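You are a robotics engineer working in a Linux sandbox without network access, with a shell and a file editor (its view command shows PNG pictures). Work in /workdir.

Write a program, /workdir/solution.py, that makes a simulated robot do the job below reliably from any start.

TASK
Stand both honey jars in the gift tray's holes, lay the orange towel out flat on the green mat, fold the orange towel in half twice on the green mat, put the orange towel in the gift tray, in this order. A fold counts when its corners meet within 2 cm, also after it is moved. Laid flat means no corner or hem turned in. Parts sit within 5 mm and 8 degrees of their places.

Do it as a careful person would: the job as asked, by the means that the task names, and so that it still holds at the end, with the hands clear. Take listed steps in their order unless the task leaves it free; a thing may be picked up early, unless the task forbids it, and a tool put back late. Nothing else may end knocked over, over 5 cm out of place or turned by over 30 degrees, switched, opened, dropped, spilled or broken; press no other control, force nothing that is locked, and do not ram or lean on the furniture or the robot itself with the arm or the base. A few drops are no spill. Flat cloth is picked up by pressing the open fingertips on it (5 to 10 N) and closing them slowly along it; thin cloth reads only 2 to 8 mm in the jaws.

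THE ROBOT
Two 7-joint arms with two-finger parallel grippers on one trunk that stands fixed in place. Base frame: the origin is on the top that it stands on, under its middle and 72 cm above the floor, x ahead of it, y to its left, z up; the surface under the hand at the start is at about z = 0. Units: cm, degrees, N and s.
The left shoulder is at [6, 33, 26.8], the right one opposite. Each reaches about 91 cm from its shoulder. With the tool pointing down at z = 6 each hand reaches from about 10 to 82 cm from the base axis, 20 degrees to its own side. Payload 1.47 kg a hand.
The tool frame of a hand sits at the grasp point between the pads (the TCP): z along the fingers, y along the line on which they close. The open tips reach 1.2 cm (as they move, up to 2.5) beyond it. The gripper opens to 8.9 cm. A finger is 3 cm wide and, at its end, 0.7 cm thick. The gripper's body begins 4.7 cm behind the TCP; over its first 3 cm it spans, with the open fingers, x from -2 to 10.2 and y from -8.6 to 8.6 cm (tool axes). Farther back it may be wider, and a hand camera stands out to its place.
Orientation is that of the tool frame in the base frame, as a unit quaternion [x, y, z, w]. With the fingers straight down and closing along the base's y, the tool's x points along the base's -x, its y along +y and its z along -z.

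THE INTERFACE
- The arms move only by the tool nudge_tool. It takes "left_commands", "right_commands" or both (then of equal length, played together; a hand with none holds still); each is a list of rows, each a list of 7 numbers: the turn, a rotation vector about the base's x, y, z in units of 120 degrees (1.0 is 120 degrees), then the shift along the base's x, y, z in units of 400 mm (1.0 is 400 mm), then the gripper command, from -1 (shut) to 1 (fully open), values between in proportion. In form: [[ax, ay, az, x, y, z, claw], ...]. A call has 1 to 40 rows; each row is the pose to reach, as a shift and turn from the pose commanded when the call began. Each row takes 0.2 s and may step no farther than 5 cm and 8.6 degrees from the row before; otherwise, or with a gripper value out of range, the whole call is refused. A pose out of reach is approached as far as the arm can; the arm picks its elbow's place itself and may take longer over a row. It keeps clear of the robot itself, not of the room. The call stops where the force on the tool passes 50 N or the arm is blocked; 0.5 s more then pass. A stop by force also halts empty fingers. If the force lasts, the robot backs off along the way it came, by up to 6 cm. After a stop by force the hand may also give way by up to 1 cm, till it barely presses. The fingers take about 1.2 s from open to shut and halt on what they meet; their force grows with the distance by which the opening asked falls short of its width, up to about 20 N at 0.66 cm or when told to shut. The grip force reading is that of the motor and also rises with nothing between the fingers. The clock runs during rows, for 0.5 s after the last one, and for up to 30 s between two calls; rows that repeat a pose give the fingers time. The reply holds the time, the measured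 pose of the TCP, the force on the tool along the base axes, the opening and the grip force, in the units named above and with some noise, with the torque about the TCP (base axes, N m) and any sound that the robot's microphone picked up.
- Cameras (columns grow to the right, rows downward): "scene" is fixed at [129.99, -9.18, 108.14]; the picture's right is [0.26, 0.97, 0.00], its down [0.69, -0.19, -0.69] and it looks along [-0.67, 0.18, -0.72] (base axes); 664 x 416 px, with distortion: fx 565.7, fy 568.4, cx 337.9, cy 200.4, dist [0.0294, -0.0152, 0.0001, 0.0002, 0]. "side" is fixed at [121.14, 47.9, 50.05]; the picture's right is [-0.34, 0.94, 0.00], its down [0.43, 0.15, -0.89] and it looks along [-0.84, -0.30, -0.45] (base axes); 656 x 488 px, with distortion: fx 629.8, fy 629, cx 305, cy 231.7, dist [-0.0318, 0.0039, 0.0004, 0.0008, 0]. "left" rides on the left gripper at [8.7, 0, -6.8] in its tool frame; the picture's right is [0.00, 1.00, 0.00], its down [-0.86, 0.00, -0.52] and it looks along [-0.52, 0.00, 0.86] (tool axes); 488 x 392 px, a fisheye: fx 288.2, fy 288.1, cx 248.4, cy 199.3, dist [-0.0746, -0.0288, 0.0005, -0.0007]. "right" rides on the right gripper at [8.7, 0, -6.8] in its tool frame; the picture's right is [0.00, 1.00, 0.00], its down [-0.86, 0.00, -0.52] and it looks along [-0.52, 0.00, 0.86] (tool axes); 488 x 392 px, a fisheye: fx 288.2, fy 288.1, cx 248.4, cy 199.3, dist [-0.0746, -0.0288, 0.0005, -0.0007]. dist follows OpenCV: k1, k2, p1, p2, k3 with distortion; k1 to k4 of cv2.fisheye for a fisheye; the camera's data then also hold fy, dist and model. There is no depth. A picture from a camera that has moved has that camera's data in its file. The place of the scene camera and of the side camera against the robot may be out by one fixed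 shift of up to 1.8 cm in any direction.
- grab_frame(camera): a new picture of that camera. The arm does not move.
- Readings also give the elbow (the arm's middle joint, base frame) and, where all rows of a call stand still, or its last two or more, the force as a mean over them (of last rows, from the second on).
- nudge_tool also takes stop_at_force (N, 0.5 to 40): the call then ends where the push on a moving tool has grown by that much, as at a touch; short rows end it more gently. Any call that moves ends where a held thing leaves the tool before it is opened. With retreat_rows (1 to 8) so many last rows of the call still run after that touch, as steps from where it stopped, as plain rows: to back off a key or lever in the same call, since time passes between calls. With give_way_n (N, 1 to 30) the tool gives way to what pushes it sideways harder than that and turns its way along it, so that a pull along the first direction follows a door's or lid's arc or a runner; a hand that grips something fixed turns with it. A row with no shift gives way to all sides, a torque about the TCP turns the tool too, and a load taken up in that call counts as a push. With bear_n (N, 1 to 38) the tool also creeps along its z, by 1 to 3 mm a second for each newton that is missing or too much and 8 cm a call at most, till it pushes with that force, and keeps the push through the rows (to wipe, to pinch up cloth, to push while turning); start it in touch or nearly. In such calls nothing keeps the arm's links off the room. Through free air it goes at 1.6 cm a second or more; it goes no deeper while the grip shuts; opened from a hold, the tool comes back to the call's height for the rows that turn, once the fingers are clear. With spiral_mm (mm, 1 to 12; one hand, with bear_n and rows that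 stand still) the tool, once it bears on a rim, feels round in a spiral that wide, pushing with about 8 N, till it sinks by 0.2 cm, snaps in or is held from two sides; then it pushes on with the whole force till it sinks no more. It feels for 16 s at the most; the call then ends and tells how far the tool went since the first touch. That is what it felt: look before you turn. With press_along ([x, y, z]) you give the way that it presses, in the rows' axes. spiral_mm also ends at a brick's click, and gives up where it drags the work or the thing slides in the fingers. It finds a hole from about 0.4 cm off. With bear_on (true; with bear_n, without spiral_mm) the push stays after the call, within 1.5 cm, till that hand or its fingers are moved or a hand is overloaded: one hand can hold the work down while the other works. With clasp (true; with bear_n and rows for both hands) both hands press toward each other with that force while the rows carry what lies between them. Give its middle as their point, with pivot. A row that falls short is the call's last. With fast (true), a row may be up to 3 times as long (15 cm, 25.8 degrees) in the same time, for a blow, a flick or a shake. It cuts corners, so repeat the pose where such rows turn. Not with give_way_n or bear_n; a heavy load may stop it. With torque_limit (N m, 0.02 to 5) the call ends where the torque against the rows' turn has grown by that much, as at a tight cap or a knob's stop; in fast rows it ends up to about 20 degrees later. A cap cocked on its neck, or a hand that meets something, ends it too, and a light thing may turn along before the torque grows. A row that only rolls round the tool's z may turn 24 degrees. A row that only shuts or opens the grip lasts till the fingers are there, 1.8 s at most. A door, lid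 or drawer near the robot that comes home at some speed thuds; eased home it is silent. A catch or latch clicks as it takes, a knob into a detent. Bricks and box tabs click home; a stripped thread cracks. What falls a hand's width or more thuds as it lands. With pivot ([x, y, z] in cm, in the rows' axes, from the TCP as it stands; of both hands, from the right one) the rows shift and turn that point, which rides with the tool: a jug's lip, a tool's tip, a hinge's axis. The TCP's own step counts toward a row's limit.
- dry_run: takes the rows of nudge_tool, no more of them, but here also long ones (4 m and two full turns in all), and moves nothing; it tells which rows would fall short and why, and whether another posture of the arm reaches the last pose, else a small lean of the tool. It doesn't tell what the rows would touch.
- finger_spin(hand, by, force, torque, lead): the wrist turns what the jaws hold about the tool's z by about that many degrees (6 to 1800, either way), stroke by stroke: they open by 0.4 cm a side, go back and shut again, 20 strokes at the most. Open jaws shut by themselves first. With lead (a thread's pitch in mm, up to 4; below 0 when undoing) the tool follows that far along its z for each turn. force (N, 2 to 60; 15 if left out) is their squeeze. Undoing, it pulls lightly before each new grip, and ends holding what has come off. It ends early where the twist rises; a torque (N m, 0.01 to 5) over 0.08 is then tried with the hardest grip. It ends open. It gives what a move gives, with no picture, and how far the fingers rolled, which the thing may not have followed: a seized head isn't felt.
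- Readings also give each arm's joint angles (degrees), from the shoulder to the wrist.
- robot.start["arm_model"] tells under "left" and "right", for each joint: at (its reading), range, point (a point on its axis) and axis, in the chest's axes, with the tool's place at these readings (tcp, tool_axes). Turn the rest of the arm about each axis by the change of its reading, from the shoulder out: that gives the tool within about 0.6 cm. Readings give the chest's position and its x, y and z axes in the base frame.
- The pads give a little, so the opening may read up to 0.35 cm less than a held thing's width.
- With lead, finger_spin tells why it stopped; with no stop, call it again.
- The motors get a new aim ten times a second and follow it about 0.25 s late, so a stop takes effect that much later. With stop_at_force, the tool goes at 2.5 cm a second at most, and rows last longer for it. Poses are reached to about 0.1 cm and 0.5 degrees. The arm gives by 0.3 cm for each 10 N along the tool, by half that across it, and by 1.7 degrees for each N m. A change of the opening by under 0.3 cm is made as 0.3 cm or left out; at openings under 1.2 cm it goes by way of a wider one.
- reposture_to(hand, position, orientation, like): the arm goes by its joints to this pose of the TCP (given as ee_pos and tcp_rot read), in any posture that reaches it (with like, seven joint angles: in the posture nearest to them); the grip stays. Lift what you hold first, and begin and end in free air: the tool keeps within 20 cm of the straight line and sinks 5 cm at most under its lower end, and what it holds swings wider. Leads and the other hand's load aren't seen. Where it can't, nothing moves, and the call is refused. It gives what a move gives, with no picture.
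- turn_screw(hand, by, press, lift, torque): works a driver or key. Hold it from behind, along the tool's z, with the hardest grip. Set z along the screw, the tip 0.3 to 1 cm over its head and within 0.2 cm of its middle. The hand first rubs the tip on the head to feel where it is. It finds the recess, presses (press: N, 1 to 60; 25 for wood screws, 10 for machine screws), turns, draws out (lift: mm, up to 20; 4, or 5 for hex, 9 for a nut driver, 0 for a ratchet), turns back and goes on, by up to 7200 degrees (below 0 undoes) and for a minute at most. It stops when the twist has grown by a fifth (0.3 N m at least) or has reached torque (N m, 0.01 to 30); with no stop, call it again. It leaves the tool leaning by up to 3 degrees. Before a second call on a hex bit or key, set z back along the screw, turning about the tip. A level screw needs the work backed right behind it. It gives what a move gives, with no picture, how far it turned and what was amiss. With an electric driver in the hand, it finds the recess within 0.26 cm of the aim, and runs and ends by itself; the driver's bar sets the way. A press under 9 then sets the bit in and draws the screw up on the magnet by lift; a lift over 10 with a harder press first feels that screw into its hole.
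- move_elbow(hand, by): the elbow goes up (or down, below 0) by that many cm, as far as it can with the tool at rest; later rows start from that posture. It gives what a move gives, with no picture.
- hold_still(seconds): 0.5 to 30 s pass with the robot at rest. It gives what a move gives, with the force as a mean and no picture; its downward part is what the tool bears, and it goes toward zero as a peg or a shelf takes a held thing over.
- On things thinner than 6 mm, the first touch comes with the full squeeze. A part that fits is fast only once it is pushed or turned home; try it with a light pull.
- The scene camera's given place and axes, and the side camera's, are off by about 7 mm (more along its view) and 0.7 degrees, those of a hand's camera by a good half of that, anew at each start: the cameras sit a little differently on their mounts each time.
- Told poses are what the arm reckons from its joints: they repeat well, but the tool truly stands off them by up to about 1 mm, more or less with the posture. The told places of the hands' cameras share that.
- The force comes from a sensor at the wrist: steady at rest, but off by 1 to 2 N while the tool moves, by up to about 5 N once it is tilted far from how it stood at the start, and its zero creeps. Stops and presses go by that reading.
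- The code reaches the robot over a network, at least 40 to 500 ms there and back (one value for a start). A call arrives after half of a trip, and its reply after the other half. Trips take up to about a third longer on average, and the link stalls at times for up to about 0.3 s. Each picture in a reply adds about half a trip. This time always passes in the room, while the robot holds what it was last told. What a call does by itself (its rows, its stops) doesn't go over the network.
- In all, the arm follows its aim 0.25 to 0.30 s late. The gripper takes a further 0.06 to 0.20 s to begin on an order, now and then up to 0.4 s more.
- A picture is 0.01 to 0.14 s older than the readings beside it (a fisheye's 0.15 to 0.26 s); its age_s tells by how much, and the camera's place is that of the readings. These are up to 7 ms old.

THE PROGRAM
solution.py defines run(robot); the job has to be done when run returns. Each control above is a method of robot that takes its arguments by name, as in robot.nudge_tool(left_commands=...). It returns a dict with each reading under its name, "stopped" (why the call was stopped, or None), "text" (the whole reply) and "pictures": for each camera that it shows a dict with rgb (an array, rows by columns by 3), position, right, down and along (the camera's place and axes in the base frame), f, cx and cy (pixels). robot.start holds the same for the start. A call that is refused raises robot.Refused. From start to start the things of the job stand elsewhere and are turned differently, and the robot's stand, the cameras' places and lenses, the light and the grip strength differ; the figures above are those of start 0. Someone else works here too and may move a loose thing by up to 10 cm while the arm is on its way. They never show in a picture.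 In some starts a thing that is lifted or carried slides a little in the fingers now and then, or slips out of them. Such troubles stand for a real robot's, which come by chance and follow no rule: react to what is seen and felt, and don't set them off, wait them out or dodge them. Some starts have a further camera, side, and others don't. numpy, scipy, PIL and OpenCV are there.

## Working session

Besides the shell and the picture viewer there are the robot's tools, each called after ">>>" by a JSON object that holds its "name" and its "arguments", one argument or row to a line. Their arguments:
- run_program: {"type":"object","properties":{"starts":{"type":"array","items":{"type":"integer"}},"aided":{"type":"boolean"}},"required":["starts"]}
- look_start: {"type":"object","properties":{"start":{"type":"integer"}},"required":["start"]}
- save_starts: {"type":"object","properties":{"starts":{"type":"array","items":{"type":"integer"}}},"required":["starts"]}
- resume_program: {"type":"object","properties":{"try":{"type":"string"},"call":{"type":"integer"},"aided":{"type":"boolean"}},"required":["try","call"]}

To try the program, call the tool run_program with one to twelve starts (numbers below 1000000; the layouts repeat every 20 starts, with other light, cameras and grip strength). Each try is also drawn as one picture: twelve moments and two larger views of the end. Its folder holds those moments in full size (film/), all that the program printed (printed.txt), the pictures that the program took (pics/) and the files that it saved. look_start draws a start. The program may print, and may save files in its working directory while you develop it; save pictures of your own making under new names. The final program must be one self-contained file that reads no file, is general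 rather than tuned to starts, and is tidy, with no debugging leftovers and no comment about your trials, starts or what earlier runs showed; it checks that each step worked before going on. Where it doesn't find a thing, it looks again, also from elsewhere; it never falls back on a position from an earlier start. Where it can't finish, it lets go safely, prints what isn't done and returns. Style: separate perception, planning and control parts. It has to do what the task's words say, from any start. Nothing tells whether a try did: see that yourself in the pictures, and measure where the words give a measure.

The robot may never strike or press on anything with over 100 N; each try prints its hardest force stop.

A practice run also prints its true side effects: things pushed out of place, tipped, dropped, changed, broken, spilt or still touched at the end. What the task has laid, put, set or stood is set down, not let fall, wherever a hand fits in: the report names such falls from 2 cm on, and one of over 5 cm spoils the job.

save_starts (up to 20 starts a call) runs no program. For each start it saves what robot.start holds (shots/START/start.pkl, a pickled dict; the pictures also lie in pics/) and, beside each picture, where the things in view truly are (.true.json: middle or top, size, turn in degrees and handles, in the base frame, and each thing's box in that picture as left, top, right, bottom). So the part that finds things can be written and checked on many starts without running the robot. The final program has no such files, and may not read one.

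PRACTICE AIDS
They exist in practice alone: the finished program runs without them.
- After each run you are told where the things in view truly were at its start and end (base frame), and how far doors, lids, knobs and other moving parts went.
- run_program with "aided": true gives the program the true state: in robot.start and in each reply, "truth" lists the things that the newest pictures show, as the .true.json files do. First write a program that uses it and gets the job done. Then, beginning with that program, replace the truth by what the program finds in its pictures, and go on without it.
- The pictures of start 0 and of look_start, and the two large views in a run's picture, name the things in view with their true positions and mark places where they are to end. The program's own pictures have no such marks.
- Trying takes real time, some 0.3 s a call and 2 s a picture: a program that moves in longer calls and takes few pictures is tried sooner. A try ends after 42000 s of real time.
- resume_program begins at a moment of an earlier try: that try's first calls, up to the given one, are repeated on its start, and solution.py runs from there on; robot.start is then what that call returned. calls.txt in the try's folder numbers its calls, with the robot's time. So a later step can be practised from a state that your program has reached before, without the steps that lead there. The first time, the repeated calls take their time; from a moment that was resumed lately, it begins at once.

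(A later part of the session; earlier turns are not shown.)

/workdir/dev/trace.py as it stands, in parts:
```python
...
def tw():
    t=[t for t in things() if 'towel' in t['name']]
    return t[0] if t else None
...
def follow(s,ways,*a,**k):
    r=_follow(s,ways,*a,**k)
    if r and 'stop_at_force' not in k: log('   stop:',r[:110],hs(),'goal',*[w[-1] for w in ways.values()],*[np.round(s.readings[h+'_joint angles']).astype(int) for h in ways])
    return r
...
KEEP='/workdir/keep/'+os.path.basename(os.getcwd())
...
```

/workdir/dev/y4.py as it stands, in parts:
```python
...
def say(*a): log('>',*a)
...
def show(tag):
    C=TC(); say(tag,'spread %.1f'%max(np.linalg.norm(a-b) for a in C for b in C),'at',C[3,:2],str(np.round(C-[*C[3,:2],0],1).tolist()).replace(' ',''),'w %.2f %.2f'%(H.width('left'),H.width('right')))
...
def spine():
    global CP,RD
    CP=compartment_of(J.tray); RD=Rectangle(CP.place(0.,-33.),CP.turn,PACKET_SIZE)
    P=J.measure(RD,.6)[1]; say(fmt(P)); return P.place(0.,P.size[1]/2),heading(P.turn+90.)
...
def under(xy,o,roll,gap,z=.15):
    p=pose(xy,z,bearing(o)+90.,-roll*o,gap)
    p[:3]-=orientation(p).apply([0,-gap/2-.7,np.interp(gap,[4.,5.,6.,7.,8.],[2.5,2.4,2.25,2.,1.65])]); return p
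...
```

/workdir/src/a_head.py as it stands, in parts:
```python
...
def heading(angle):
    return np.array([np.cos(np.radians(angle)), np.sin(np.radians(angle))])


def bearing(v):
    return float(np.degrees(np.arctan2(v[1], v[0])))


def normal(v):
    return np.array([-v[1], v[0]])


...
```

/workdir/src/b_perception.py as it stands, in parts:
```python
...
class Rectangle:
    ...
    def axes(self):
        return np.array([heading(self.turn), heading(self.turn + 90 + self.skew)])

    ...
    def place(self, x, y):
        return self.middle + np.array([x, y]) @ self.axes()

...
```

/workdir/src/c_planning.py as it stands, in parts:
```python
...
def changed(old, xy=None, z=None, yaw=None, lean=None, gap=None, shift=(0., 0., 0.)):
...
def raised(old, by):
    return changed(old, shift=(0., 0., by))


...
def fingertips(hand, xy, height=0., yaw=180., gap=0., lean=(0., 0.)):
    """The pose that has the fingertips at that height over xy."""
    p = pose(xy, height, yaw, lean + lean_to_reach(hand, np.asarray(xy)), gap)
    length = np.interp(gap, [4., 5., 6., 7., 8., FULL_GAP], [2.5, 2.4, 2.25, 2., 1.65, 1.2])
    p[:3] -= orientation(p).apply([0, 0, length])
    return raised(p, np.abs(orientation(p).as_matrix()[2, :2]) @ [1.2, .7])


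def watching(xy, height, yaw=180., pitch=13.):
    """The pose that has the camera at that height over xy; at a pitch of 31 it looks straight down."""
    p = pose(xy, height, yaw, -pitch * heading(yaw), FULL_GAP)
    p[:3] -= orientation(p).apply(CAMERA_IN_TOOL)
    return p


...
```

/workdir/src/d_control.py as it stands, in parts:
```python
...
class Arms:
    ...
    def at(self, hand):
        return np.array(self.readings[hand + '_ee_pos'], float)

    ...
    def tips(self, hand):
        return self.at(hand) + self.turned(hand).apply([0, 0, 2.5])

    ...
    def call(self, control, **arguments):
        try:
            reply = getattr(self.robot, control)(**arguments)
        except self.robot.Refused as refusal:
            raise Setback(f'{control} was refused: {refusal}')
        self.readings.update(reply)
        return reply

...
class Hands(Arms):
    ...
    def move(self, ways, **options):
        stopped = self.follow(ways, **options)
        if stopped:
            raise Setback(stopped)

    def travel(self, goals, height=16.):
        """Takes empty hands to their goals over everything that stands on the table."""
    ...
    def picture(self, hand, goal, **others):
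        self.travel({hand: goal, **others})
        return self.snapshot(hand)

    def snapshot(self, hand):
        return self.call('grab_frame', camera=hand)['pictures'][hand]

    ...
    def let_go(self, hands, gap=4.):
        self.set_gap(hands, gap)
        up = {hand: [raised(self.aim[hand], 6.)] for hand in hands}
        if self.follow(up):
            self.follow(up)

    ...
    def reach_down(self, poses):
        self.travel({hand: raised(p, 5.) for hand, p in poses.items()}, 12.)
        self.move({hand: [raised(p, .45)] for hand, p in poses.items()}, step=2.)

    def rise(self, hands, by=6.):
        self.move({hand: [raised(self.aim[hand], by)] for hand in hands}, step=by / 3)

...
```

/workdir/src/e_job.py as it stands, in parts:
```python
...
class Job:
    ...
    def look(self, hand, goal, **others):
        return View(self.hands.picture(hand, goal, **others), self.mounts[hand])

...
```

```bash
cd /workdir && cat dev/trace.py dev/y4.py dev/build.sh dev/l.sh dev/q.py dev/ev.sh dev/lq.py dev/x4.py
```

```text
# ---- development tracing
import functools, os, time, traceback
LOG=open('log.txt','w'); DEPTH=[0]; CUR={}
np.set_printoptions(precision=1,suppress=True,linewidth=250)
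def log(*a): print('%6.1f'%CUR['A'].readings['time'],' '*DEPTH[0],*a,file=LOG,flush=True)
def things():
    T=CUR['A'].readings.get('truth') or []
    return T['things'] if isinstance(T,dict) else T
def tw():
    t=[t for t in things() if 'towel' in t['name']]
    return t[0] if t else None
def tws():
    t=tw()
    if not t: return ''
    c=np.array(t['own_corners']); d=lambda i,j:round(float(np.linalg.norm(c[i]-c[j])),1)
    return 'C%s o%.2f top%.1f d%s'%(str(c.tolist()).replace(' ',''),t['lies_open'],t['top_z'],str([d(0,1),d(1,2),d(2,3),d(3,0),d(0,2),d(1,3)]).replace(' ',''))
def hs():
    L=CUR['A'].readings
    return ' '.join('%s%s w%.2f'%(h[0],str(np.round(L[h+'_ee_pos'],1).tolist()).replace(' ',''),L[h+'_grip_width']) for h in HANDS)
def fmt(r):
    if isinstance(r,Rectangle): return 'R(%s %.1f %s %.1f)'%(r.middle,r.turn,r.size,r.skew)
    if isinstance(r,(float,np.floating)): return '%.2f'%r
    if isinstance(r,(tuple,list)): return ' '.join(fmt(x) for x in r)
    if isinstance(r,np.ndarray): return str(r)
    return '' if r is None or not isinstance(r,(str,int,bool,np.bool_)) else str(r)
def trace(cls,name,state=True):
    f=getattr(cls,name)
    @functools.wraps(f)
    def g(*a,**k):
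        DEPTH[0]+=1
        try: r=f(*a,**k)
        except Setback as e:
            DEPTH[0]-=1
            if not getattr(e,'told',0): log('!!',name,str(e)[:200],hs(),tws()); e.told=1
            raise
        DEPTH[0]-=1
        log(name,fmt(r),*((hs(),tws()) if state else ()))
        return r
    setattr(cls,name,g)
_init=Arms.__init__
def init(s,robot): CUR['A']=s; CUR['n']=0; _init(s,robot)
Arms.__init__=init
_follow=Arms.follow
def follow(s,ways,*a,**k):
    r=_follow(s,ways,*a,**k)
    if r and 'stop_at_force' not in k: log('   stop:',r[:110],hs(),'goal',*[w[-1] for w in ways.values()],*[np.round(s.readings[h+'_joint angles']).astype(int) for h in ways])
    return r
Arms.follow=follow
for n in ('gather','stretch','let_go','stroke','scoop','take_jar','seat_jar'): trace(Hands,n)
for n in ('rectangle','flaw','sides'): trace(Silhouette,n,False)
trace(Silhouette,'tip')
for n in ('survey','locate_tray','locate_heap','loose_jars','fill_hole','move_jar','take_long_hem','trail','smooth_corner','smooth_middle','right_jar'): trace(Job,n,False)
for n in ('spread','lift_middle','fold','pack','keep_towel_in','free_hands'): trace(Job,n)
import json
DATA=open('data.jsonl','w')
def rec(tag,**k):
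    t=tw(); A=CUR['A']
    d=dict(tag=tag,t=A.readings['time'],cycle=CUR.get('cycle'),C=t and t['own_corners'],open=t and t['lies_open'],top=t and t['top_z'],
           tips={h:np.round(A.tips(h),2).tolist() for h in HANDS},w={h:A.width(h) for h in HANDS},**k)
    print(json.dumps(d,default=lambda o:[*np.round(o.middle,2),round(o.turn,2),*np.round(o.size,2),round(o.skew,2)] if isinstance(o,Rectangle) else np.round(o,3).tolist()),file=DATA,flush=True)
def after(cls,name,fn):
    f=getattr(cls,name)
    def g(*a,**k):
        r=f(*a,**k); fn(r,*a,**k); return r
    setattr(cls,name,g)
after(Hands,'gather',lambda r,*a,**k: rec('gather'))
after(Hands,'carry',lambda r,*a,**k: rec('carry'))
after(Silhouette,'rectangle',lambda r,s,size: rec('rect',R=r,flaw=Silhouette.flaw.__wrapped__(s,r),size=size,miss=[s.missing(c) for c in r.corners()],pic=CUR.get('pic')))
for n in ('spread','fold','pack'): after(Job,n,lambda r,*a,n=n,**k: rec(n,R=r))
_sb=stripe_bearing
def stripe_bearing(*a): r=_sb(*a); log('stripes','%.0f'%r); return r
after(Job,'survey',lambda r,J: log('brink',J.brink-J.mat.middle[0]))
def jars(): return [t for t in things() if 'jar' in t['name']]
S=int(os.getcwd().split('start')[-1]) if 'start' in os.getcwd() else 0
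after(Silhouette,'sides',lambda r,s,sheet,end: rec('sides',sides=r,R=sheet,end=end,pic=CUR.get('pic')))
after(Job,'lift_middle',lambda r,*a: rec('lift',ok=bool(r)))
import pickle
KEEP='/workdir/keep/'+os.path.basename(os.getcwd())
_jinit=Job.__init__
def jinit(s,r): CUR['J']=s; os.makedirs(KEEP,exist_ok=True); _jinit(s,r)
Job.__init__=jinit
def keep(r,H,hand):
    J=CUR.get('J')
    if not J or J.mat is None: return
    CUR['pic']=n='%s/%06.1f'%(KEEP,H.readings['time']); cv2.imwrite(n+'.jpg',r['rgb'][:,:,::-1],[1,97,cv2.IMWRITE_JPEG_SAMPLING_FACTOR,cv2.IMWRITE_JPEG_SAMPLING_FACTOR_444])
    pickle.dump(dict(cam={k:v for k,v in r.items() if k!='rgb'},hand=hand,mounts=J.mounts,mat=vars(J.mat),tray=J.tray and vars(J.tray),brink=J.brink,aim=H.aim,call=CUR['n'],truth=things()),open(n+'.pkl','wb'))
after(Hands,'snapshot',keep)
after(Arms,'call',lambda *a,**k: CUR.update(n=CUR['n']+1))
_run=run
def run(robot):
    try: _run(robot)
    except Exception: traceback.print_exc(file=LOG); LOG.flush(); raise
    log('END',hs(),tws(),'cpu',round(time.process_time()))

_rep=Arms.reposture
def rep(s,h,g): log('reposture',h,np.round(s.readings[h+'_joint angles']).astype(int)); _rep(s,h,g)
Arms.reposture=rep
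_fj=fit_jar
def fit_jar(v,*a):
    r=_fj(v,*a)
    if len(v)>1: log('lying',fmt(r),[(t['centre'],t['tilt']) for t in jars() if np.linalg.norm(a[0]-t['centre'][:2])<12])
    return r

# ---- resume harness: each queue entry is a python snippet
def say(*a): log('>',*a)
def restore(name):
    import glob
    d=pickle.load(open(sorted(glob.glob(f'/workdir/keep/{name}/*.pkl'))[-1],'rb'))
    J.mounts,J.mat,J.tray,J.brink=d['mounts'],Rectangle(**d['mat']),Rectangle(**d['tray']),d['brink']
def _run(robot):
    Q=json.load(open('/workdir/dev/queue.json')); P=Q.pop(0); json.dump(Q,open('/workdir/dev/queue.json','w'))
    J=globals()['J']=Job(robot); H=globals()['H']=J.hands; H.call('hold_still',seconds=.5)
    try: exec(P,globals())
    except Setback as e: say('!!',e)
def TC(): return np.array(tw()['own_corners'])
def show(tag):
    C=TC(); say(tag,'spread %.1f'%max(np.linalg.norm(a-b) for a in C for b in C),'at',C[3,:2],str(np.round(C-[*C[3,:2],0],1).tolist()).replace(' ',''),'w %.2f %.2f'%(H.width('left'),H.width('right')))
def P2(): 
    C=TC()[:,:2].mean(0); return Rectangle(C+[-7.5,10.7],0.,np.array([15.75,21.5]))
def jog(outer,gap,by,force=2.,y=1.8,hand='right',roll=0.,steps=2):
    C=TC(); edge=C[:,0].max(); at=np.array([edge+outer-gap/2,C[:,1].mean()+y])
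    H.reach_down({hand:fingertips(hand,at,.4,270. if hand=='right' else 90.,gap,lean=(roll,0.)),})
    for k in range(steps):
        g=H.aim[hand][6]; H.follow({hand:[changed(H.aim[hand],gap=x) for x in np.linspace(g,g-by/steps,3)]},bear_n=force,press_along=[0,0,-1]); show('jog')
    H.rise([hand]); show('up')
def flat():
    C=TC()[:,:2]; cloth,R=J.measure(Rectangle(C.mean(0),0.,np.array([31.5,43.])))
    u=(C[0]-C[1]+C[3]-C[2])/2; v=(C[0]-C[3]+C[1]-C[2])/2
    say('flat',fmt(R),'true shear %.1f'%np.degrees(np.arcsin(unit(u)@unit(v))),'diag %.1f %.1f'%(np.linalg.norm(C[0]-C[2]),np.linalg.norm(C[1]-C[3]))); return R
def unshear(R,by,force=4.):
    s=-np.sign(R.skew); a,b=R.place(-12*s,17),R.place(12*s,-17); d=unit(b-a)
    yaw=nearest_turn(bearing(d)+90,180.)
    H.reach_down({'left':fingertips('left',a,0.,yaw),'right':fingertips('right',b,0.,yaw)})
    H.follow({h:[H.aim[h]]*3+[changed(H.aim[h],shift=(*(k*d*by/2),0.))]*2 for h,k in zip(HANDS,(-1,1))},step=.3,bear_n=force,press_along=[0,0,-1])
    C=TC(); say('pulled diag %.1f %.1f'%(np.linalg.norm(C[0]-C[2]),np.linalg.norm(C[1]-C[3])),H.readings['left_wrist_force'],H.readings['right_wrist_force'])
    H.rise(HANDS)
def sweep(h,y=1.8,hand='right',x0=-18.,x1=1.,roll=0.):
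    C=TC(); edge=C[:,0].max(); Y=C[:,1].mean()+y
    a,b=(fingertips(hand,(edge+x,Y),h,270. if hand=='right' else 90.,0.,lean=(roll,0.)) for x in (x0,x1))
    H.reach_down({hand:a}); H.move({hand:[a,(a*2+b)/3]},step=.8); show('third'); H.move({hand:[b]},step=.8); H.rise([hand]); show('swept top %.1f'%tw()['top_z'])
def pull(by,x=-7.,y=1.8,hand='right',yaw=270.,gap=3.8,up=1.):
    C=TC(); edge=C[:,0].max(); Y=C[:,1].mean()+y
    H.reach_down({hand:fingertips(hand,(edge+x,Y),.4,yaw,gap)})
    H.follow({hand:[changed(H.aim[hand],gap=g) for g in np.linspace(gap,1.3,7)]},bear_n=5.); H.set_gap([hand],0.); show('pinched')
    H.move({hand:[raised(H.aim[hand],up),changed(H.aim[hand],shift=(by,0,up)),changed(H.aim[hand],shift=(by,0,.3))]},step=.8); show('pulled')
    H.let_go([hand],3.); show('free top %.1f'%tw()['top_z'])
def endview():
    C=TC(); H.picture('right',watching((C[:,0].max()-8.,C[:,1].mean()-16.),8.,90.,-24.))
def part(g0,g1,force,x0=1.4,y=2.,hand='right',yaw=90.):
    C=TC(); spine=C[:,0].max()-15.6; Y=C[:,1].mean()+y
    H.reach_down({hand:fingertips(hand,(spine+x0+g0/2,Y),.5,yaw,g0)}); p=H.aim[hand]
    H.follow({hand:[p]*3+[changed(p,gap=g,shift=((g-g0)/2,0,0)) for g in np.linspace(g0,g1,7)]},bear_n=force,press_along=[0,0,-1]); show('parted')
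    H.rise([hand]); show('up top %.1f'%tw()['top_z'])
def ready():
    global CP,RD
    P=J.measure(P2(),.6)[1]; CP=compartment_of(J.tray); RD=Rectangle(CP.place(0.,-33.),CP.turn,PACKET_SIZE)
    J.slide_packet(replace(P,turn=P.turn+90.),RD,.3); show('turned')
def spine():
    global CP,RD
    CP=compartment_of(J.tray); RD=Rectangle(CP.place(0.,-33.),CP.turn,PACKET_SIZE)
    P=J.measure(RD,.6)[1]; say(fmt(P)); return P.place(0.,P.size[1]/2),heading(P.turn+90.)
def scoop2(way,force=4.,rise=.2):
    S,o=spine(); poses=[on_inner_finger(S-d*o,o,r,g) for d,r,g in way]; h='left'
    H.reach_down({h:poses[0]})
    for p in poses:
        H.follow({h:list(np.linspace(H.aim[h],p,3))},turn=4.,bear_n=force,press_along=[0,0,-1]); show('s'); H.snapshot(h)
    H.follow({h:[changed(raised(H.aim[h],rise),gap=0.)]*2}); H.rise([h],1.); show('shut'); H.snapshot(h)
def finish():
    H.carry({'left':over_the_rim(CP)},step=2.); show('in'); H.let_go(['left'],3.); show('free'); J.look('left',watching(CP.middle,29.))
def under(xy,o,roll,gap,z=.15):
    p=pose(xy,z,bearing(o)+90.,-roll*o,gap)
    p[:3]-=orientation(p).apply([0,-gap/2-.7,np.interp(gap,[4.,5.,6.,7.,8.],[2.5,2.4,2.25,2.,1.65])]); return p
def arch(S,o,g1=4.,force=5.,inset=1.3,g0=7.8):
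    h='left'; H.reach_down({h:fingertips(h,S-inset*o,.5,bearing(o)+180.,g0)})
    H.follow({h:[changed(H.aim[h],gap=g) for g in np.linspace(g0,g1,7)]},bear_n=force); show('arched')
    H.follow({h:[raised(H.aim[h],.4)]+[changed(raised(H.aim[h],z),gap=g1+1.) for z in (.6,.8,1.,6.)]},step=2.); show('up top %.1f'%tw()['top_z']); H.snapshot(h)
def clamp(S,o,roll=42.,gap=5.,depth=2.5):
    h='left'; H.reach_down({h:under(S+1.5*o,o,roll,gap)}); H.snapshot(h)
    say(H.follow({h:[under(S+1.5*o,o,roll,gap),under(S-depth*o,o,roll,gap)]},step=.8,stop_at_force=5.)); H.snapshot(h)
    H.move({h:[under(S-depth*o,o,roll,g,.15+(gap-g)*.15) for g in np.linspace(gap,0.,8)]}); show('shut'); H.snapshot(h)
def clamp2(S,o,way,gap=4.):
    h='left'; P=[under(S-d*o,o,r,gap,z) for d,z,r in way]; H.reach_down({h:P[0]}); H.move({h:[P[0]]})
    for p in P[1:]: H.move({h:[p]},step=.8,turn=4.); H.snapshot(h); say(H.readings['left_wrist_force'])
    d,z,r=way[-1]
    H.move({h:[under(S-d*o,o,r,g,z) for g in np.linspace(gap,0.,8)]}); show('shut'); H.snapshot(h)
def ridgepack(end=-1,inset=5.,side=1.2,g0=7.8,g1=2.5,force=5.,rise=.4,way=((18,17,20),(18,9,35),(6,8,35),(-1,2,15),(-2,.8,0)),pics=1):
    global CP
    h='left'; CP=compartment_of(J.tray); P=J.measure(Rectangle(CP.place(0.,-33.),CP.turn,PACKET_SIZE),.6)[1]
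    H.reach_down({h:fingertips(h,P.place(end*(P.size[0]/2-inset),side),.5,P.turn+270.,g0)})
    H.follow({h:[changed(H.aim[h],gap=g) for g in np.linspace(g0,g1,9)]},bear_n=force); show('arched')
    H.follow({h:[changed(raised(H.aim[h],rise),gap=0.)]*2}); show('shut')
    H.move({h:[changed(H.aim[h],shift=(-end*7.,0,16.))]*3},step=2.5); show('hang')
    if pics: H.snapshot(h)
    H.move({h:[fingertips(h,CP.place(-end*x,side),z+.5,CP.turn+270.,0.,lean=(-end*r,0.)) for x,z,r in way]},step=2.5); show('laid')
    if pics: H.snapshot(h)
    p=H.aim[h]; H.follow({h:[p]*3+[changed(p,gap=g,shift=(end*g/2,0,0)) for g in np.linspace(1.,g0+.3,10)]},bear_n=force,press_along=[0,0,-1]); show('parted')
    H.rise([h]); show('free top %.1f'%tw()['top_z']); J.look('left',watching(CP.middle,29.))
def rp(inset=6.,side=1.,g0=7.8,g1=2.2,force=5.,rise=.1,way=((11.5,19,20),(11.5,12,30),(5,7,25),(-2.5,4,0),(-3,2.8,-15),(-.5,.8,0)),pics=1,P=None):
    global CP
    h='left'; CP=compartment_of(J.tray); P=P or J.measure(P2(),.6)[1]
    H.reach_down({h:fingertips(h,P.place(-side,P.size[1]/2-inset),.5,P.turn+180.,g0)})
    H.follow({h:[changed(H.aim[h],gap=g) for g in np.linspace(g0,g1,9)]},bear_n=force)
    H.follow({h:[changed(raised(H.aim[h],rise),gap=0.)]*2}); show('shut')
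    W=[fingertips(h,CP.place(-x,side),z+.5,CP.turn+90.,0.,lean=(-r,0.)) for x,z,r in way]
    H.move({h:[changed(H.aim[h],shift=(0,-7.,16.))]+[W[0]]*3},step=2.5); show('hang')
    H.move({h:W[1:-1]},step=2.)
    if pics: H.snapshot(h)
    H.move({h:W[-1:]},step=1.); show('laid')
    if pics: H.snapshot(h)
    p=H.aim[h]; H.follow({h:[p]*3+[changed(p,gap=g,shift=(g/2,0,0)) for g in np.linspace(1.,g0+.3,10)]},bear_n=force+2,press_along=[0,0,-1])
    H.rise([h]); show('free top %.1f'%tw()['top_z']); J.look('left',watching(CP.middle,29.))
#!/bin/bash
# usage: build.sh [dev files...]
cd /workdir; cat src/[a-e]_*.py "$@" > solution.py; python3 -m pyflakes solution.py 2>/dev/null; python3 -c "import solution"
#!/bin/bash
# l.sh N [pattern]: experiment lines of the last N tries
cd /workdir; for d in $(ls -dtr runs/* | tail -n $1); do grep -E "^ *[0-9.]+ +(>|stop:)|Error" $d/log.txt | grep -E "${2:-.}" | sed -E 's/^ *[0-9.]+ +>? ?//' | cut -c1-220; done
import sys,json; json.dump(sys.argv[1:],open('/workdir/dev/queue.json','w'))
#!/bin/bash
# ev.sh N k cols: end views
cd /workdir; FLIP=1 CROP="np.s_[310:205:-1,70:430]" python3 dev/lq.py $1 $2 ${3:-2} 720
"""lq.py N k cols w : the last k pictures of each of the last N tries"""
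exec(open('/workdir/dev/lib.py').read())
ims=[]
for d in sorted(glob.glob('/workdir/runs/*'))[-int(sys.argv[1]):]:
  for f in sorted(glob.glob(d.replace('runs','keep')+'/*.jpg'))[-int(sys.argv[2]):]:
    im=cv2.imread(f)[eval(os.environ.get("CROP","np.s_[30:290,50:450]"))].copy(); cv2.putText(im,f[14:-4],(4,16),0,.5,(0,0,255),1); ims.append(im)
mont(ims,'/workdir/dev/m.png',int(sys.argv[3]),int(sys.argv[4]))
LIMIT=450
_recover=Job.recover
def recover(s,**k):
    if s.hands.readings['time']>LIMIT: raise Setback('dev limit')
    CUR['cycle']=CUR.get('cycle',0)+1; _recover(s,**k); log('note |')
Job.recover=recover
```

```bash
cd /workdir && cat >> dev/y4.py <<'EOF'
def pleat(g0=5.5,g1=1.8,force=8.,inset=1.3,along=0.,rise=.1,way=((-21,5,25),(-14,9.5,50),(-7.6,10,55),(-1,9,50),(5,6,35),(7.8,3,15),(7.8,.7,0)),pics=1):
    h='left'; S,o=spine()
    H.reach_down({h:fingertips(h,S-inset*o-along*normal(o),.5,bearing(o)+180.,g0)})
    H.follow({h:[changed(H.aim[h],gap=g) for g in np.linspace(g0,g1,9)]},bear_n=force)
    H.follow({h:[changed(raised(H.aim[h],rise),gap=0.)]*2}); show('shut')
    W=[fingertips(h,CP.place(along,y),z+.5,CP.turn+270.,0.,lean=r*CP.axes()[1]) for y,z,r in way]
    H.move({h:W[:2]},step=2.); show('lifted')
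    if pics: side()
    H.move({h:W[2:]},step=2.); show('laid')
    p=H.aim[h]; H.follow({h:[p]*3+[changed(p,gap=g) for g in np.linspace(1.,g0+.5,10)]},bear_n=6.,press_along=[0,0,-1])
    H.rise([h]); show('free top %.1f'%tw()['top_z']); J.look('left',watching(CP.middle,29.))
def side():
    r=H.call('grab_frame',camera='scene')['pictures']['scene']; P=H.tips('left')-r['position']; u=int(r['cx']+r['f']*(P@r['right'])/(P@r['along'])); v=int(r['cy']+r['f']*(P@r['down'])/(P@r['along']))
    cv2.imwrite('%s/%06.1f.jpg'%(KEEP,H.readings['time']),cv2.resize(cv2.getRectSubPix(r['rgb'][:,:,::-1].copy(),(200,160),(u-20,v+30)),(488,392),interpolation=cv2.INTER_CUBIC))
EOF
dev/build.sh dev/trace.py dev/y4.py; python3 dev/q.py "restore('073_start69');pleat()" "restore('073_start69');pleat(g0=6.8,force=6.,along=-1.5)"
```

```text
(no output)
```

>>> {"name": "resume_program", "arguments": {
  "try": "084_start69",
  "call": 193,
  "aided": true
}}

```text
start 69: the program ran to its end; ended at 501 s after 14 calls; force stops 0; side effects: none; picture: runs/092_start69/film.png
truly, at the start (base frame, cm): little honey jar middle [31.9, 21.9, 3.8], turned 71.0 degrees; little honey jar middle [35.3, 31.6, 3.8], turned 54.0 degrees; orange towel middle [39.5, -17.0, 2.1], its own corners [[28.7, -26.2, 0.6], [30.3, -17.8, 0.1], [51.4, -11.7, 0.7], [35.2, -21.2, 5.6]], 20% lying open; green mat top [30.0, 15.5, 0.0], turned 90.0 degrees; gift tray top [37.5, 53.0, 0.5], turned 90.0 degrees; gift tray middle [34.0, 53.0, 1.8], turned 90.0 degrees
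truly, at the end (base frame, cm): little honey jar middle [19.8, 60.0, 4.3], turned 158.0 degrees; little honey jar middle [19.8, 46.0, 4.3], turned 8.0 degrees; orange towel middle [37.1, 54.1, 1.5], its own corners [[32.7, 46.5, 0.6], [28.8, 48.3, 0.6], [31.8, 45.4, 0.9], [32.5, 45.7, 1.1]], 22% lying open; green mat top [30.0, 15.5, 0.0], turned 90.0 degrees; gift tray top [37.5, 53.0, 0.5], turned 90.0 degrees; gift tray middle [34.0, 53.0, 1.8], turned 90.0 degrees
```

>>> {"name": "resume_program", "arguments": {
  "try": "084_start69",
  "call": 193,
  "aided": true
}}

```text
start 69: the program ran to its end; ended at 502 s after 14 calls; force stops 0; side effects: none; picture: runs/093_start69/film.png
truly, at the start (base frame, cm): little honey jar middle [31.9, 21.9, 3.8], turned 71.0 degrees; little honey jar middle [35.3, 31.6, 3.8], turned 54.0 degrees; orange towel middle [39.5, -17.0, 2.1], its own corners [[28.7, -26.2, 0.6], [30.3, -17.8, 0.1], [51.4, -11.7, 0.7], [35.2, -21.2, 5.6]], 20% lying open; green mat top [30.0, 15.5, 0.0], turned 90.0 degrees; gift tray top [37.5, 53.0, 0.5], turned 90.0 degrees; gift tray middle [34.0, 53.0, 1.8], turned 90.0 degrees
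truly, at the end (base frame, cm): little honey jar middle [19.8, 60.0, 4.3], turned 158.0 degrees; little honey jar middle [19.8, 46.0, 4.3], turned 8.0 degrees; orange towel middle [36.4, 54.3, 1.3], its own corners [[32.7, 47.1, 0.6], [29.4, 47.5, 0.9], [30.4, 46.8, 0.7], [31.0, 46.7, 0.9]], 22% lying open; green mat top [30.0, 15.5, 0.0], turned 90.0 degrees; gift tray top [37.5, 53.0, 0.5], turned 90.0 degrees; gift tray middle [34.0, 53.0, 1.8], turned 90.0 degrees
```

```bash
cd /workdir && dev/l.sh 2; python3 dev/lq.py 2 3 3 480
```

```text
R([35.4 19.5] 6.6 [22.  16.2] -0.7)
shut spread 1.8 at [25.9 12.1] [[0.5,0.4,0.1],[-0.5,1.6,0.9],[-0.3,0.1,1.0],[0.0,0.0,0.3]] w 0.65 8.89
lifted spread 1.4 at [27.2 34. ] [[0.6,0.1,0.1],[0.2,1.3,0.7],[-0.3,0.0,0.7],[0.0,0.0,0.4]] w 0.50 8.89
laid spread 4.7 at [32.2 45.8] [[0.3,0.8,0.6],[-3.4,3.2,0.6],[-0.8,-0.2,0.9],[0.0,0.0,1.1]] w 0.47 8.89
free top 4.5 spread 4.5 at [32.5 45.7] [[0.2,0.8,0.6],[-3.7,2.6,0.6],[-0.7,-0.3,0.9],[0.0,0.0,1.1]] w 6.05 8.89
R([35.4 19.5] 6.6 [22.  16.2] -0.7)
shut spread 1.6 at [26.2 12.2] [[0.5,0.4,0.1],[-0.5,1.4,0.9],[-0.3,0.0,1.0],[0.0,0.0,0.4]] w 0.72 8.89
lifted spread 1.0 at [27.1 35.6] [[0.6,-0.2,0.1],[0.2,0.5,0.6],[-0.3,0.0,0.5],[0.0,0.0,0.4]] w 0.68 8.89
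laid spread 3.4 at [30.6 47.1] [[1.8,0.0,0.6],[-1.4,1.2,0.8],[-0.7,0.2,0.7],[0.0,0.0,0.9]] w 0.72 8.89
free top 3.8 spread 3.3 at [31.  46.7] [[1.7,0.4,0.6],[-1.6,0.8,0.9],[-0.6,0.1,0.7],[0.0,0.0,0.9]] w 7.27 8.89
```

View /workdir/dev/m.png

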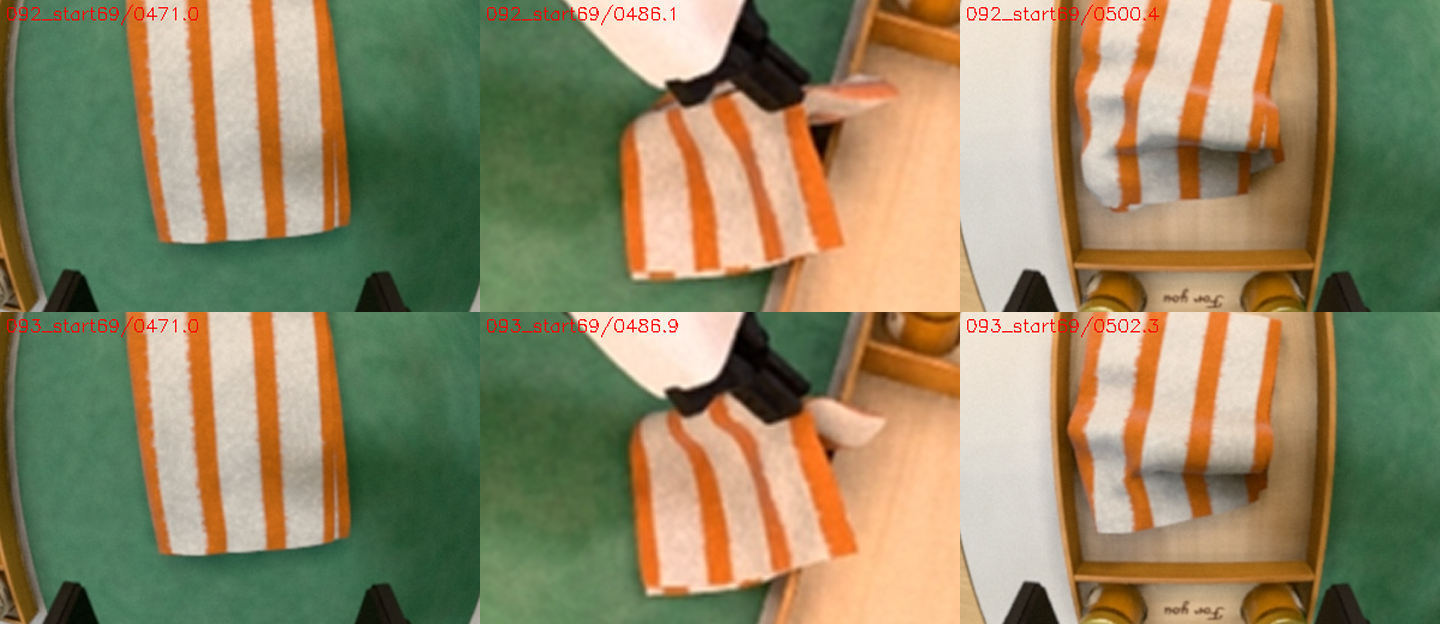

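```bash
cd /workdir && cat >> dev/y4.py <<'EOF'
def rolltest():
    h='left'; o=heading(90.); xy=np.array([42.,0.])
    for gap,roll in ((3,55),(3,65),(3,75),(6,75),(6,65),(6,55)):
        H.travel({h:under(xy,o,roll,gap,7.)},8.); H.move({h:[under(xy,o,roll,gap,(roll-48)*.22)]})
        r=H.follow({h:[under(xy,o,roll,gap,-1.)]},step=.4,stop_at_force=3.)
        say(gap,roll,'tip z %.2f'%(H.at(h)[2]-under(xy,o,roll,gap,0.)[2]),str(r)[:30],np.round(H.readings['left_joint angles']))
        if roll==65: side('side')
def tunnel(S,o):
    H.picture('left',watching(S+15.*o,9.,bearing(o)+180.,-24.))
def tent(S,o,g0=6.5,lift=3.5,force=6.):
    h='left'; H.reach_down({h:fingertips(h,S-1.3*o,.5,bearing(o)+180.,g0)})
    H.follow({h:[changed(H.aim[h],gap=g) for g in np.linspace(g0,1.8,9)]},bear_n=force)
    H.follow({h:[changed(raised(H.aim[h],.1),gap=0.)]*2}); H.rise([h],lift); H.let_go([h],5.); show('tent top %.1f'%tw()['top_z'])
EOF
sed -i "s/^def side():/def side(cam='scene'):/; s/r=H.call('grab_frame',camera='scene')\['pictures'\]\['scene'\]/r=H.call('grab_frame',camera=cam)['pictures'][cam]/" dev/y4.py
ls runs/073_start69/ runs/073_start69/pics | head -30; grep -c side runs/073_start69/calls.txt
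```

```text
runs/073_start69/:
calls.txt
data.jsonl
film
film.png
log.txt
pics
printed.txt
solution.py

runs/073_start69/pics:
000_left.json
000_left.png
000_right.json
000_right.png
000_scene.json
000_scene.png
000_side.json
000_side.png
005_left.json
005_left.png
008_left.json
008_left.png
011_left.json
011_left.png
014_left.json
014_left.png
018_right.json
018_right.png
021_right.json
0
```

```bash
cd /workdir && dev/build.sh dev/trace.py dev/y4.py; python3 dev/q.py "restore('073_start69');S,o=spine();arch(S,o);tunnel(S,o);arch(S,o,5.);tunnel(S,o)" "restore('073_start69');S,o=spine();tent(S,o);tunnel(S,o);rolltest()"
```

```text
(no output)
```

>>> {"name": "resume_program", "arguments": {
  "try": "084_start69",
  "call": 193,
  "aided": true
}}

```text
start 69: the program ran to its end; ended at 506 s after 18 calls; force stops 0; side effects: none; picture: runs/094_start69/film.png
truly, at the start (base frame, cm): little honey jar middle [31.9, 21.9, 3.8], turned 71.0 degrees; little honey jar middle [35.3, 31.6, 3.8], turned 54.0 degrees; orange towel middle [39.5, -17.0, 2.1], its own corners [[28.7, -26.2, 0.6], [30.3, -17.8, 0.1], [51.4, -11.7, 0.7], [35.2, -21.2, 5.6]], 20% lying open; green mat top [30.0, 15.5, 0.0], turned 90.0 degrees; gift tray top [37.5, 53.0, 0.5], turned 90.0 degrees; gift tray middle [34.0, 53.0, 1.8], turned 90.0 degrees
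truly, at the end (base frame, cm): little honey jar middle [19.8, 60.0, 4.3], turned 158.0 degrees; little honey jar middle [19.8, 46.0, 4.3], turned 8.0 degrees; orange towel middle [35.4, 19.6, 0.6], its own corners [[26.7, 12.1, 0.1], [25.8, 13.0, 0.9], [26.0, 11.6, 1.0], [26.2, 11.6, 0.4]], 24% lying open; green mat top [30.0, 15.5, 0.0], turned 90.0 degrees; gift tray top [37.5, 53.0, 0.5], turned 90.0 degrees; gift tray middle [34.0, 53.0, 1.8], turned 90.0 degrees
```

>>> {"name": "resume_program", "arguments": {
  "try": "084_start69",
  "call": 193,
  "aided": true
}}

```text
start 69: the program ran to its end; ended at 534 s after 33 calls; force stops 0; side effects: none; picture: runs/095_start69/film.png
truly, at the start (base frame, cm): little honey jar middle [31.9, 21.9, 3.8], turned 71.0 degrees; little honey jar middle [35.3, 31.6, 3.8], turned 54.0 degrees; orange towel middle [39.5, -17.0, 2.1], its own corners [[28.7, -26.2, 0.6], [30.3, -17.8, 0.1], [51.4, -11.7, 0.7], [35.2, -21.2, 5.6]], 20% lying open; green mat top [30.0, 15.5, 0.0], turned 90.0 degrees; gift tray top [37.5, 53.0, 0.5], turned 90.0 degrees; gift tray middle [34.0, 53.0, 1.8], turned 90.0 degrees
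truly, at the end (base frame, cm): little honey jar middle [19.8, 60.0, 4.3], turned 158.0 degrees; little honey jar middle [19.8, 46.0, 4.3], turned 8.0 degrees; orange towel middle [35.0, 20.5, 0.8], its own corners [[26.6, 13.1, 0.1], [25.7, 14.3, 1.0], [25.8, 12.7, 1.1], [26.1, 12.7, 0.4]], 22% lying open; green mat top [30.0, 15.5, 0.0], turned 90.0 degrees; gift tray top [37.5, 53.0, 0.5], turned 90.0 degrees; hive board middle [18.5, 7.0, -30.9], turned 90.0 degrees
```

```bash
cd /workdir && dev/l.sh 2; CROP="np.s_[40:360,30:460]" python3 dev/lq.py 2 3 3 480
```

```text
R([35.4 19.5] 6.6 [22.  16.2] -0.7)
arched spread 1.6 at [26.1 11.2] [[0.5,0.4,0.1],[-0.5,1.3,0.9],[-0.3,0.0,0.9],[0.0,0.0,0.4]] w 3.85 8.89
up top 2.9 spread 1.5 at [26.1 11.1] [[0.5,0.5,0.1],[-0.5,1.3,0.9],[-0.2,0.0,1.0],[0.0,0.0,0.4]] w 5.00 8.89
arched spread 1.5 at [26.2 11.7] [[0.5,0.4,0.1],[-0.4,1.3,0.9],[-0.3,0.0,0.9],[0.0,0.0,0.4]] w 4.82 8.89
up top 3.8 spread 1.5 at [26.2 11.6] [[0.5,0.5,0.1],[-0.4,1.4,0.9],[-0.2,0.0,1.0],[0.0,0.0,0.4]] w 6.05 8.89
R([35.4 19.5] 6.6 [22.  16.2] -0.7)
tent top 4.9 spread 1.8 at [26.1 12.7] [[0.5,0.4,0.1],[-0.4,1.6,1.0],[-0.3,0.0,1.1],[0.0,0.0,0.4]] w 4.97 8.89
3 55 tip z 0.00 stopped in row 6 (left hand):  [-30.  42.  59. 135.  83.  18. -64.]
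3 65 tip z 0.84 stopped in row 10 (left hand): [-35.  45.  58. 135.  84.  27. -71.]
3 75 tip z 2.24 stopped in row 12 (left hand): [-39.  49.  56. 135.  81.  36. -75.]
6 75 tip z 1.72 stopped in row 13 (left hand): [-38.  48.  56. 136.  84.  36. -75.]
6 65 tip z 0.34 stopped in row 11 (left hand): [-33.  43.  57. 135.  86.  28. -71.]
6 55 tip z -0.09 stopped in row 7 (left hand):  [-27.  38.  59. 135.  86.  19. -63.]
```

View /workdir/dev/m.png

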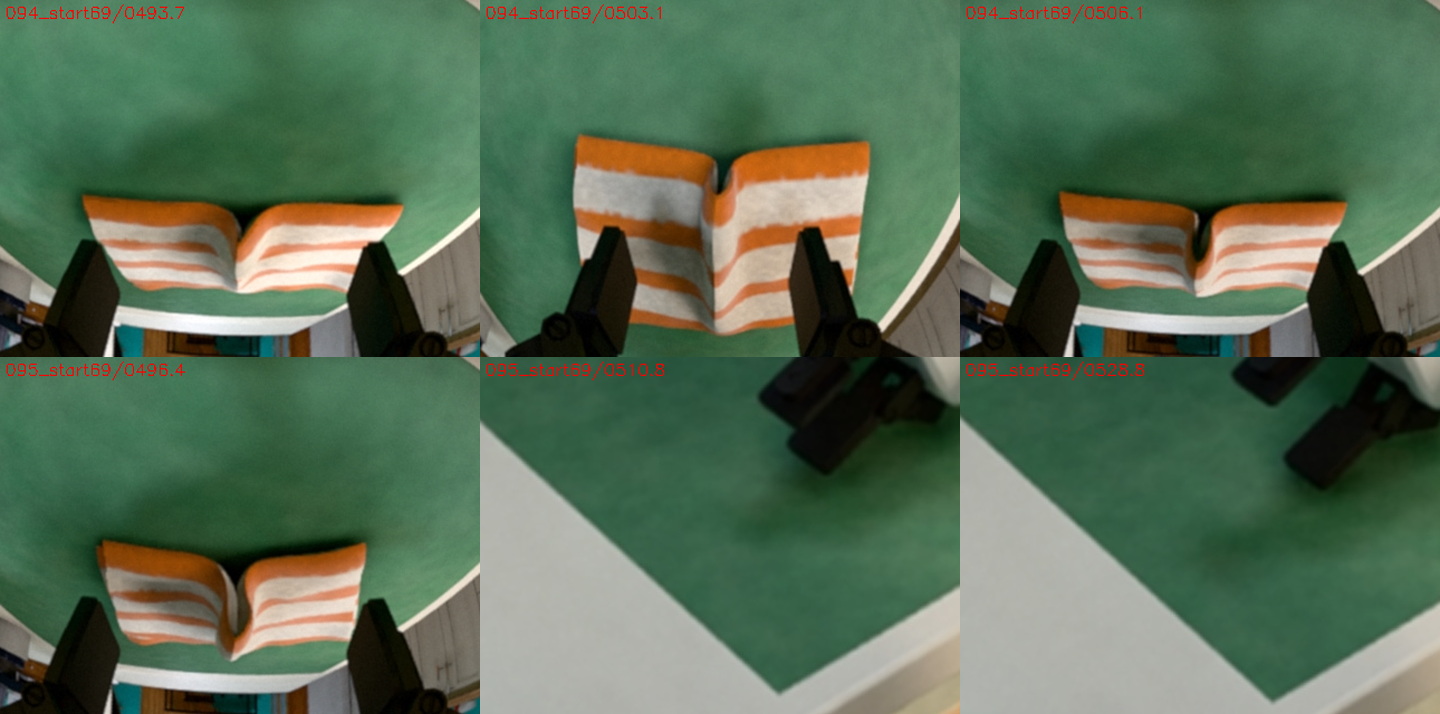

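```bash
cd /workdir
cat >> dev/y4.py <<'EOF'
def beam(g0=6.8,g1=1.8,force=6.,foot=1.5,along=-1.5,rise=.1,way=((-24,5,0),(-18,9,0),(-12,7.5,0),(-6,7,0),(0,4,0),(2.5,1.5,0),(2.5,.3,0)),pics=1):
    h='left'; S,o=spine()
    H.reach_down({h:fingertips(h,S-(foot+g0/2)*o-along*normal(o),.5,bearing(o)+90.,g0)}); p=H.aim[h]
    H.follow({h:[changed(p,gap=g,shift=(*(-o*(g0-g)/2),0)) for g in np.linspace(g0,g1,9)]},bear_n=force,press_along=[0,0,-1])
    H.follow({h:[changed(raised(H.aim[h],rise),gap=0.)]*2}); show('shut')
    W=[fingertips(h,CP.place(along,y),z+.5,CP.turn+180.,0.,lean=r*CP.axes()[1]) for y,z,r in way]
    H.move({h:W[:2]},step=2.); show('lifted')
    if pics: side()
    H.move({h:W[2:]},step=2.); show('laid')
    if pics: H.snapshot(h)
    p=H.aim[h]; H.follow({h:[p]*3+[changed(p,gap=g,shift=(0,(g-.8)/2,0)) for g in np.linspace(1.,g0,10)]},bear_n=6.,press_along=[0,0,-1])
    H.rise([h]); show('free top %.1f'%tw()['top_z']); J.look('left',watching(CP.middle,29.))
EOF
dev/build.sh dev/trace.py dev/y4.py; python3 dev/q.py "restore('073_start69');beam()" "restore('073_start69');beam(g0=7.8,g1=2.2,force=5.,along=0.,foot=1.2)"
```

```text
(no output)
```

>>> {"name": "resume_program", "arguments": {
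  "try": "084_start69",
  "call": 193,
  "aided": true
}}

```text
start 69: the program ran to its end; ended at 492 s after 15 calls; force stops 0; side effects: none; picture: runs/096_start69/film.png
truly, at the start (base frame, cm): little honey jar middle [31.9, 21.9, 3.8], turned 71.0 degrees; little honey jar middle [35.3, 31.6, 3.8], turned 54.0 degrees; orange towel middle [39.5, -17.0, 2.1], its own corners [[28.7, -26.2, 0.6], [30.3, -17.8, 0.1], [51.4, -11.7, 0.7], [35.2, -21.2, 5.6]], 20% lying open; green mat top [30.0, 15.5, 0.0], turned 90.0 degrees; gift tray top [37.5, 53.0, 0.5], turned 90.0 degrees; gift tray middle [34.0, 53.0, 1.8], turned 90.0 degrees
truly, at the end (base frame, cm): little honey jar middle [19.8, 60.0, 4.3], turned 158.0 degrees; little honey jar middle [19.8, 46.0, 4.3], turned 8.0 degrees; orange towel middle [36.2, 48.0, 1.9], its own corners [[26.0, 39.6, 0.7], [27.4, 47.3, 1.2], [25.4, 44.2, 2.0], [25.4, 42.8, 3.6]], 27% lying open; green mat top [30.0, 15.5, 0.0], turned 90.0 degrees; gift tray top [37.5, 53.0, 0.5], turned 90.0 degrees; gift tray middle [34.0, 53.0, 1.8], turned 90.0 degrees
```

>>> {"name": "resume_program", "arguments": {
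  "try": "084_start69",
  "call": 193,
  "aided": true
}}

```text
start 69: the program ran to its end; ended at 493 s after 15 calls; force stops 0; side effects: none; picture: runs/097_start69/film.png
truly, at the start (base frame, cm): little honey jar middle [31.9, 21.9, 3.8], turned 71.0 degrees; little honey jar middle [35.3, 31.6, 3.8], turned 54.0 degrees; orange towel middle [39.5, -17.0, 2.1], its own corners [[28.7, -26.2, 0.6], [30.3, -17.8, 0.1], [51.4, -11.7, 0.7], [35.2, -21.2, 5.6]], 20% lying open; green mat top [30.0, 15.5, 0.0], turned 90.0 degrees; gift tray top [37.5, 53.0, 0.5], turned 90.0 degrees; gift tray middle [34.0, 53.0, 1.8], turned 90.0 degrees
truly, at the end (base frame, cm): little honey jar middle [19.7, 60.5, 4.3], turned 159.0 degrees; little honey jar middle [20.0, 46.4, 4.3], turned 9.0 degrees; orange towel middle [37.3, 53.1, 1.2], its own corners [[29.8, 44.7, 0.6], [27.9, 46.9, 1.4], [28.5, 45.0, 1.7], [29.1, 44.7, 0.8]], 24% lying open; green mat top [30.0, 15.5, 0.0], turned 90.0 degrees; gift tray top [37.6, 53.8, 0.5], turned 91.0 degrees; gift tray middle [34.1, 53.7, 1.8], turned 91.0 degrees
```

```bash
cd /workdir && dev/l.sh 2; CROP="np.s_[10:340,30:460]" python3 dev/lq.py 2 3 3 480
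```

```text
R([35.4 19.5] 6.6 [22.  16.2] -0.7)
shut spread 1.6 at [27.1  8.8] [[0.3,0.6,0.1],[-0.4,1.4,1.0],[-0.2,0.0,1.0],[0.0,0.0,0.4]] w 1.19 8.89
lifted spread 9.0 at [25.5 28.3] [[0.4,-4.6,0.1],[1.9,4.2,1.1],[0.0,1.2,0.7],[0.0,0.0,0.4]] w 1.15 8.89
laid spread 7.7 at [25.4 42.8] [[0.5,-3.0,0.7],[2.1,4.5,1.2],[0.1,1.3,2.0],[0.0,0.0,3.6]] w 1.15 8.89
free top 5.5 spread 7.8 at [25.4 42.8] [[0.6,-3.2,0.7],[2.0,4.5,1.2],[0.0,1.4,2.0],[0.0,0.0,3.6]] w 6.77 8.89
R([35.4 19.5] 6.6 [22.  16.2] -0.7)
shut spread 1.5 at [26.4  9.6] [[0.4,0.4,0.1],[-0.3,1.3,1.0],[-0.2,-0.1,1.0],[0.0,0.0,0.4]] w 0.72 8.89
lifted spread 1.7 at [28.5 32.3] [[0.5,0.3,0.1],[0.2,1.5,0.6],[-0.4,-0.1,0.3],[0.0,0.0,0.3]] w 0.68 8.89
laid spread 3.0 at [29.5 44.5] [[0.7,-0.1,0.6],[-1.0,2.3,1.4],[-0.5,0.3,1.7],[0.0,0.0,0.8]] w 0.68 8.89
free top 3.8 spread 3.0 at [29.1 44.7] [[0.7,0.0,0.6],[-1.2,2.2,1.4],[-0.6,0.3,1.7],[0.0,0.0,0.8]] w 7.81 8.89
```

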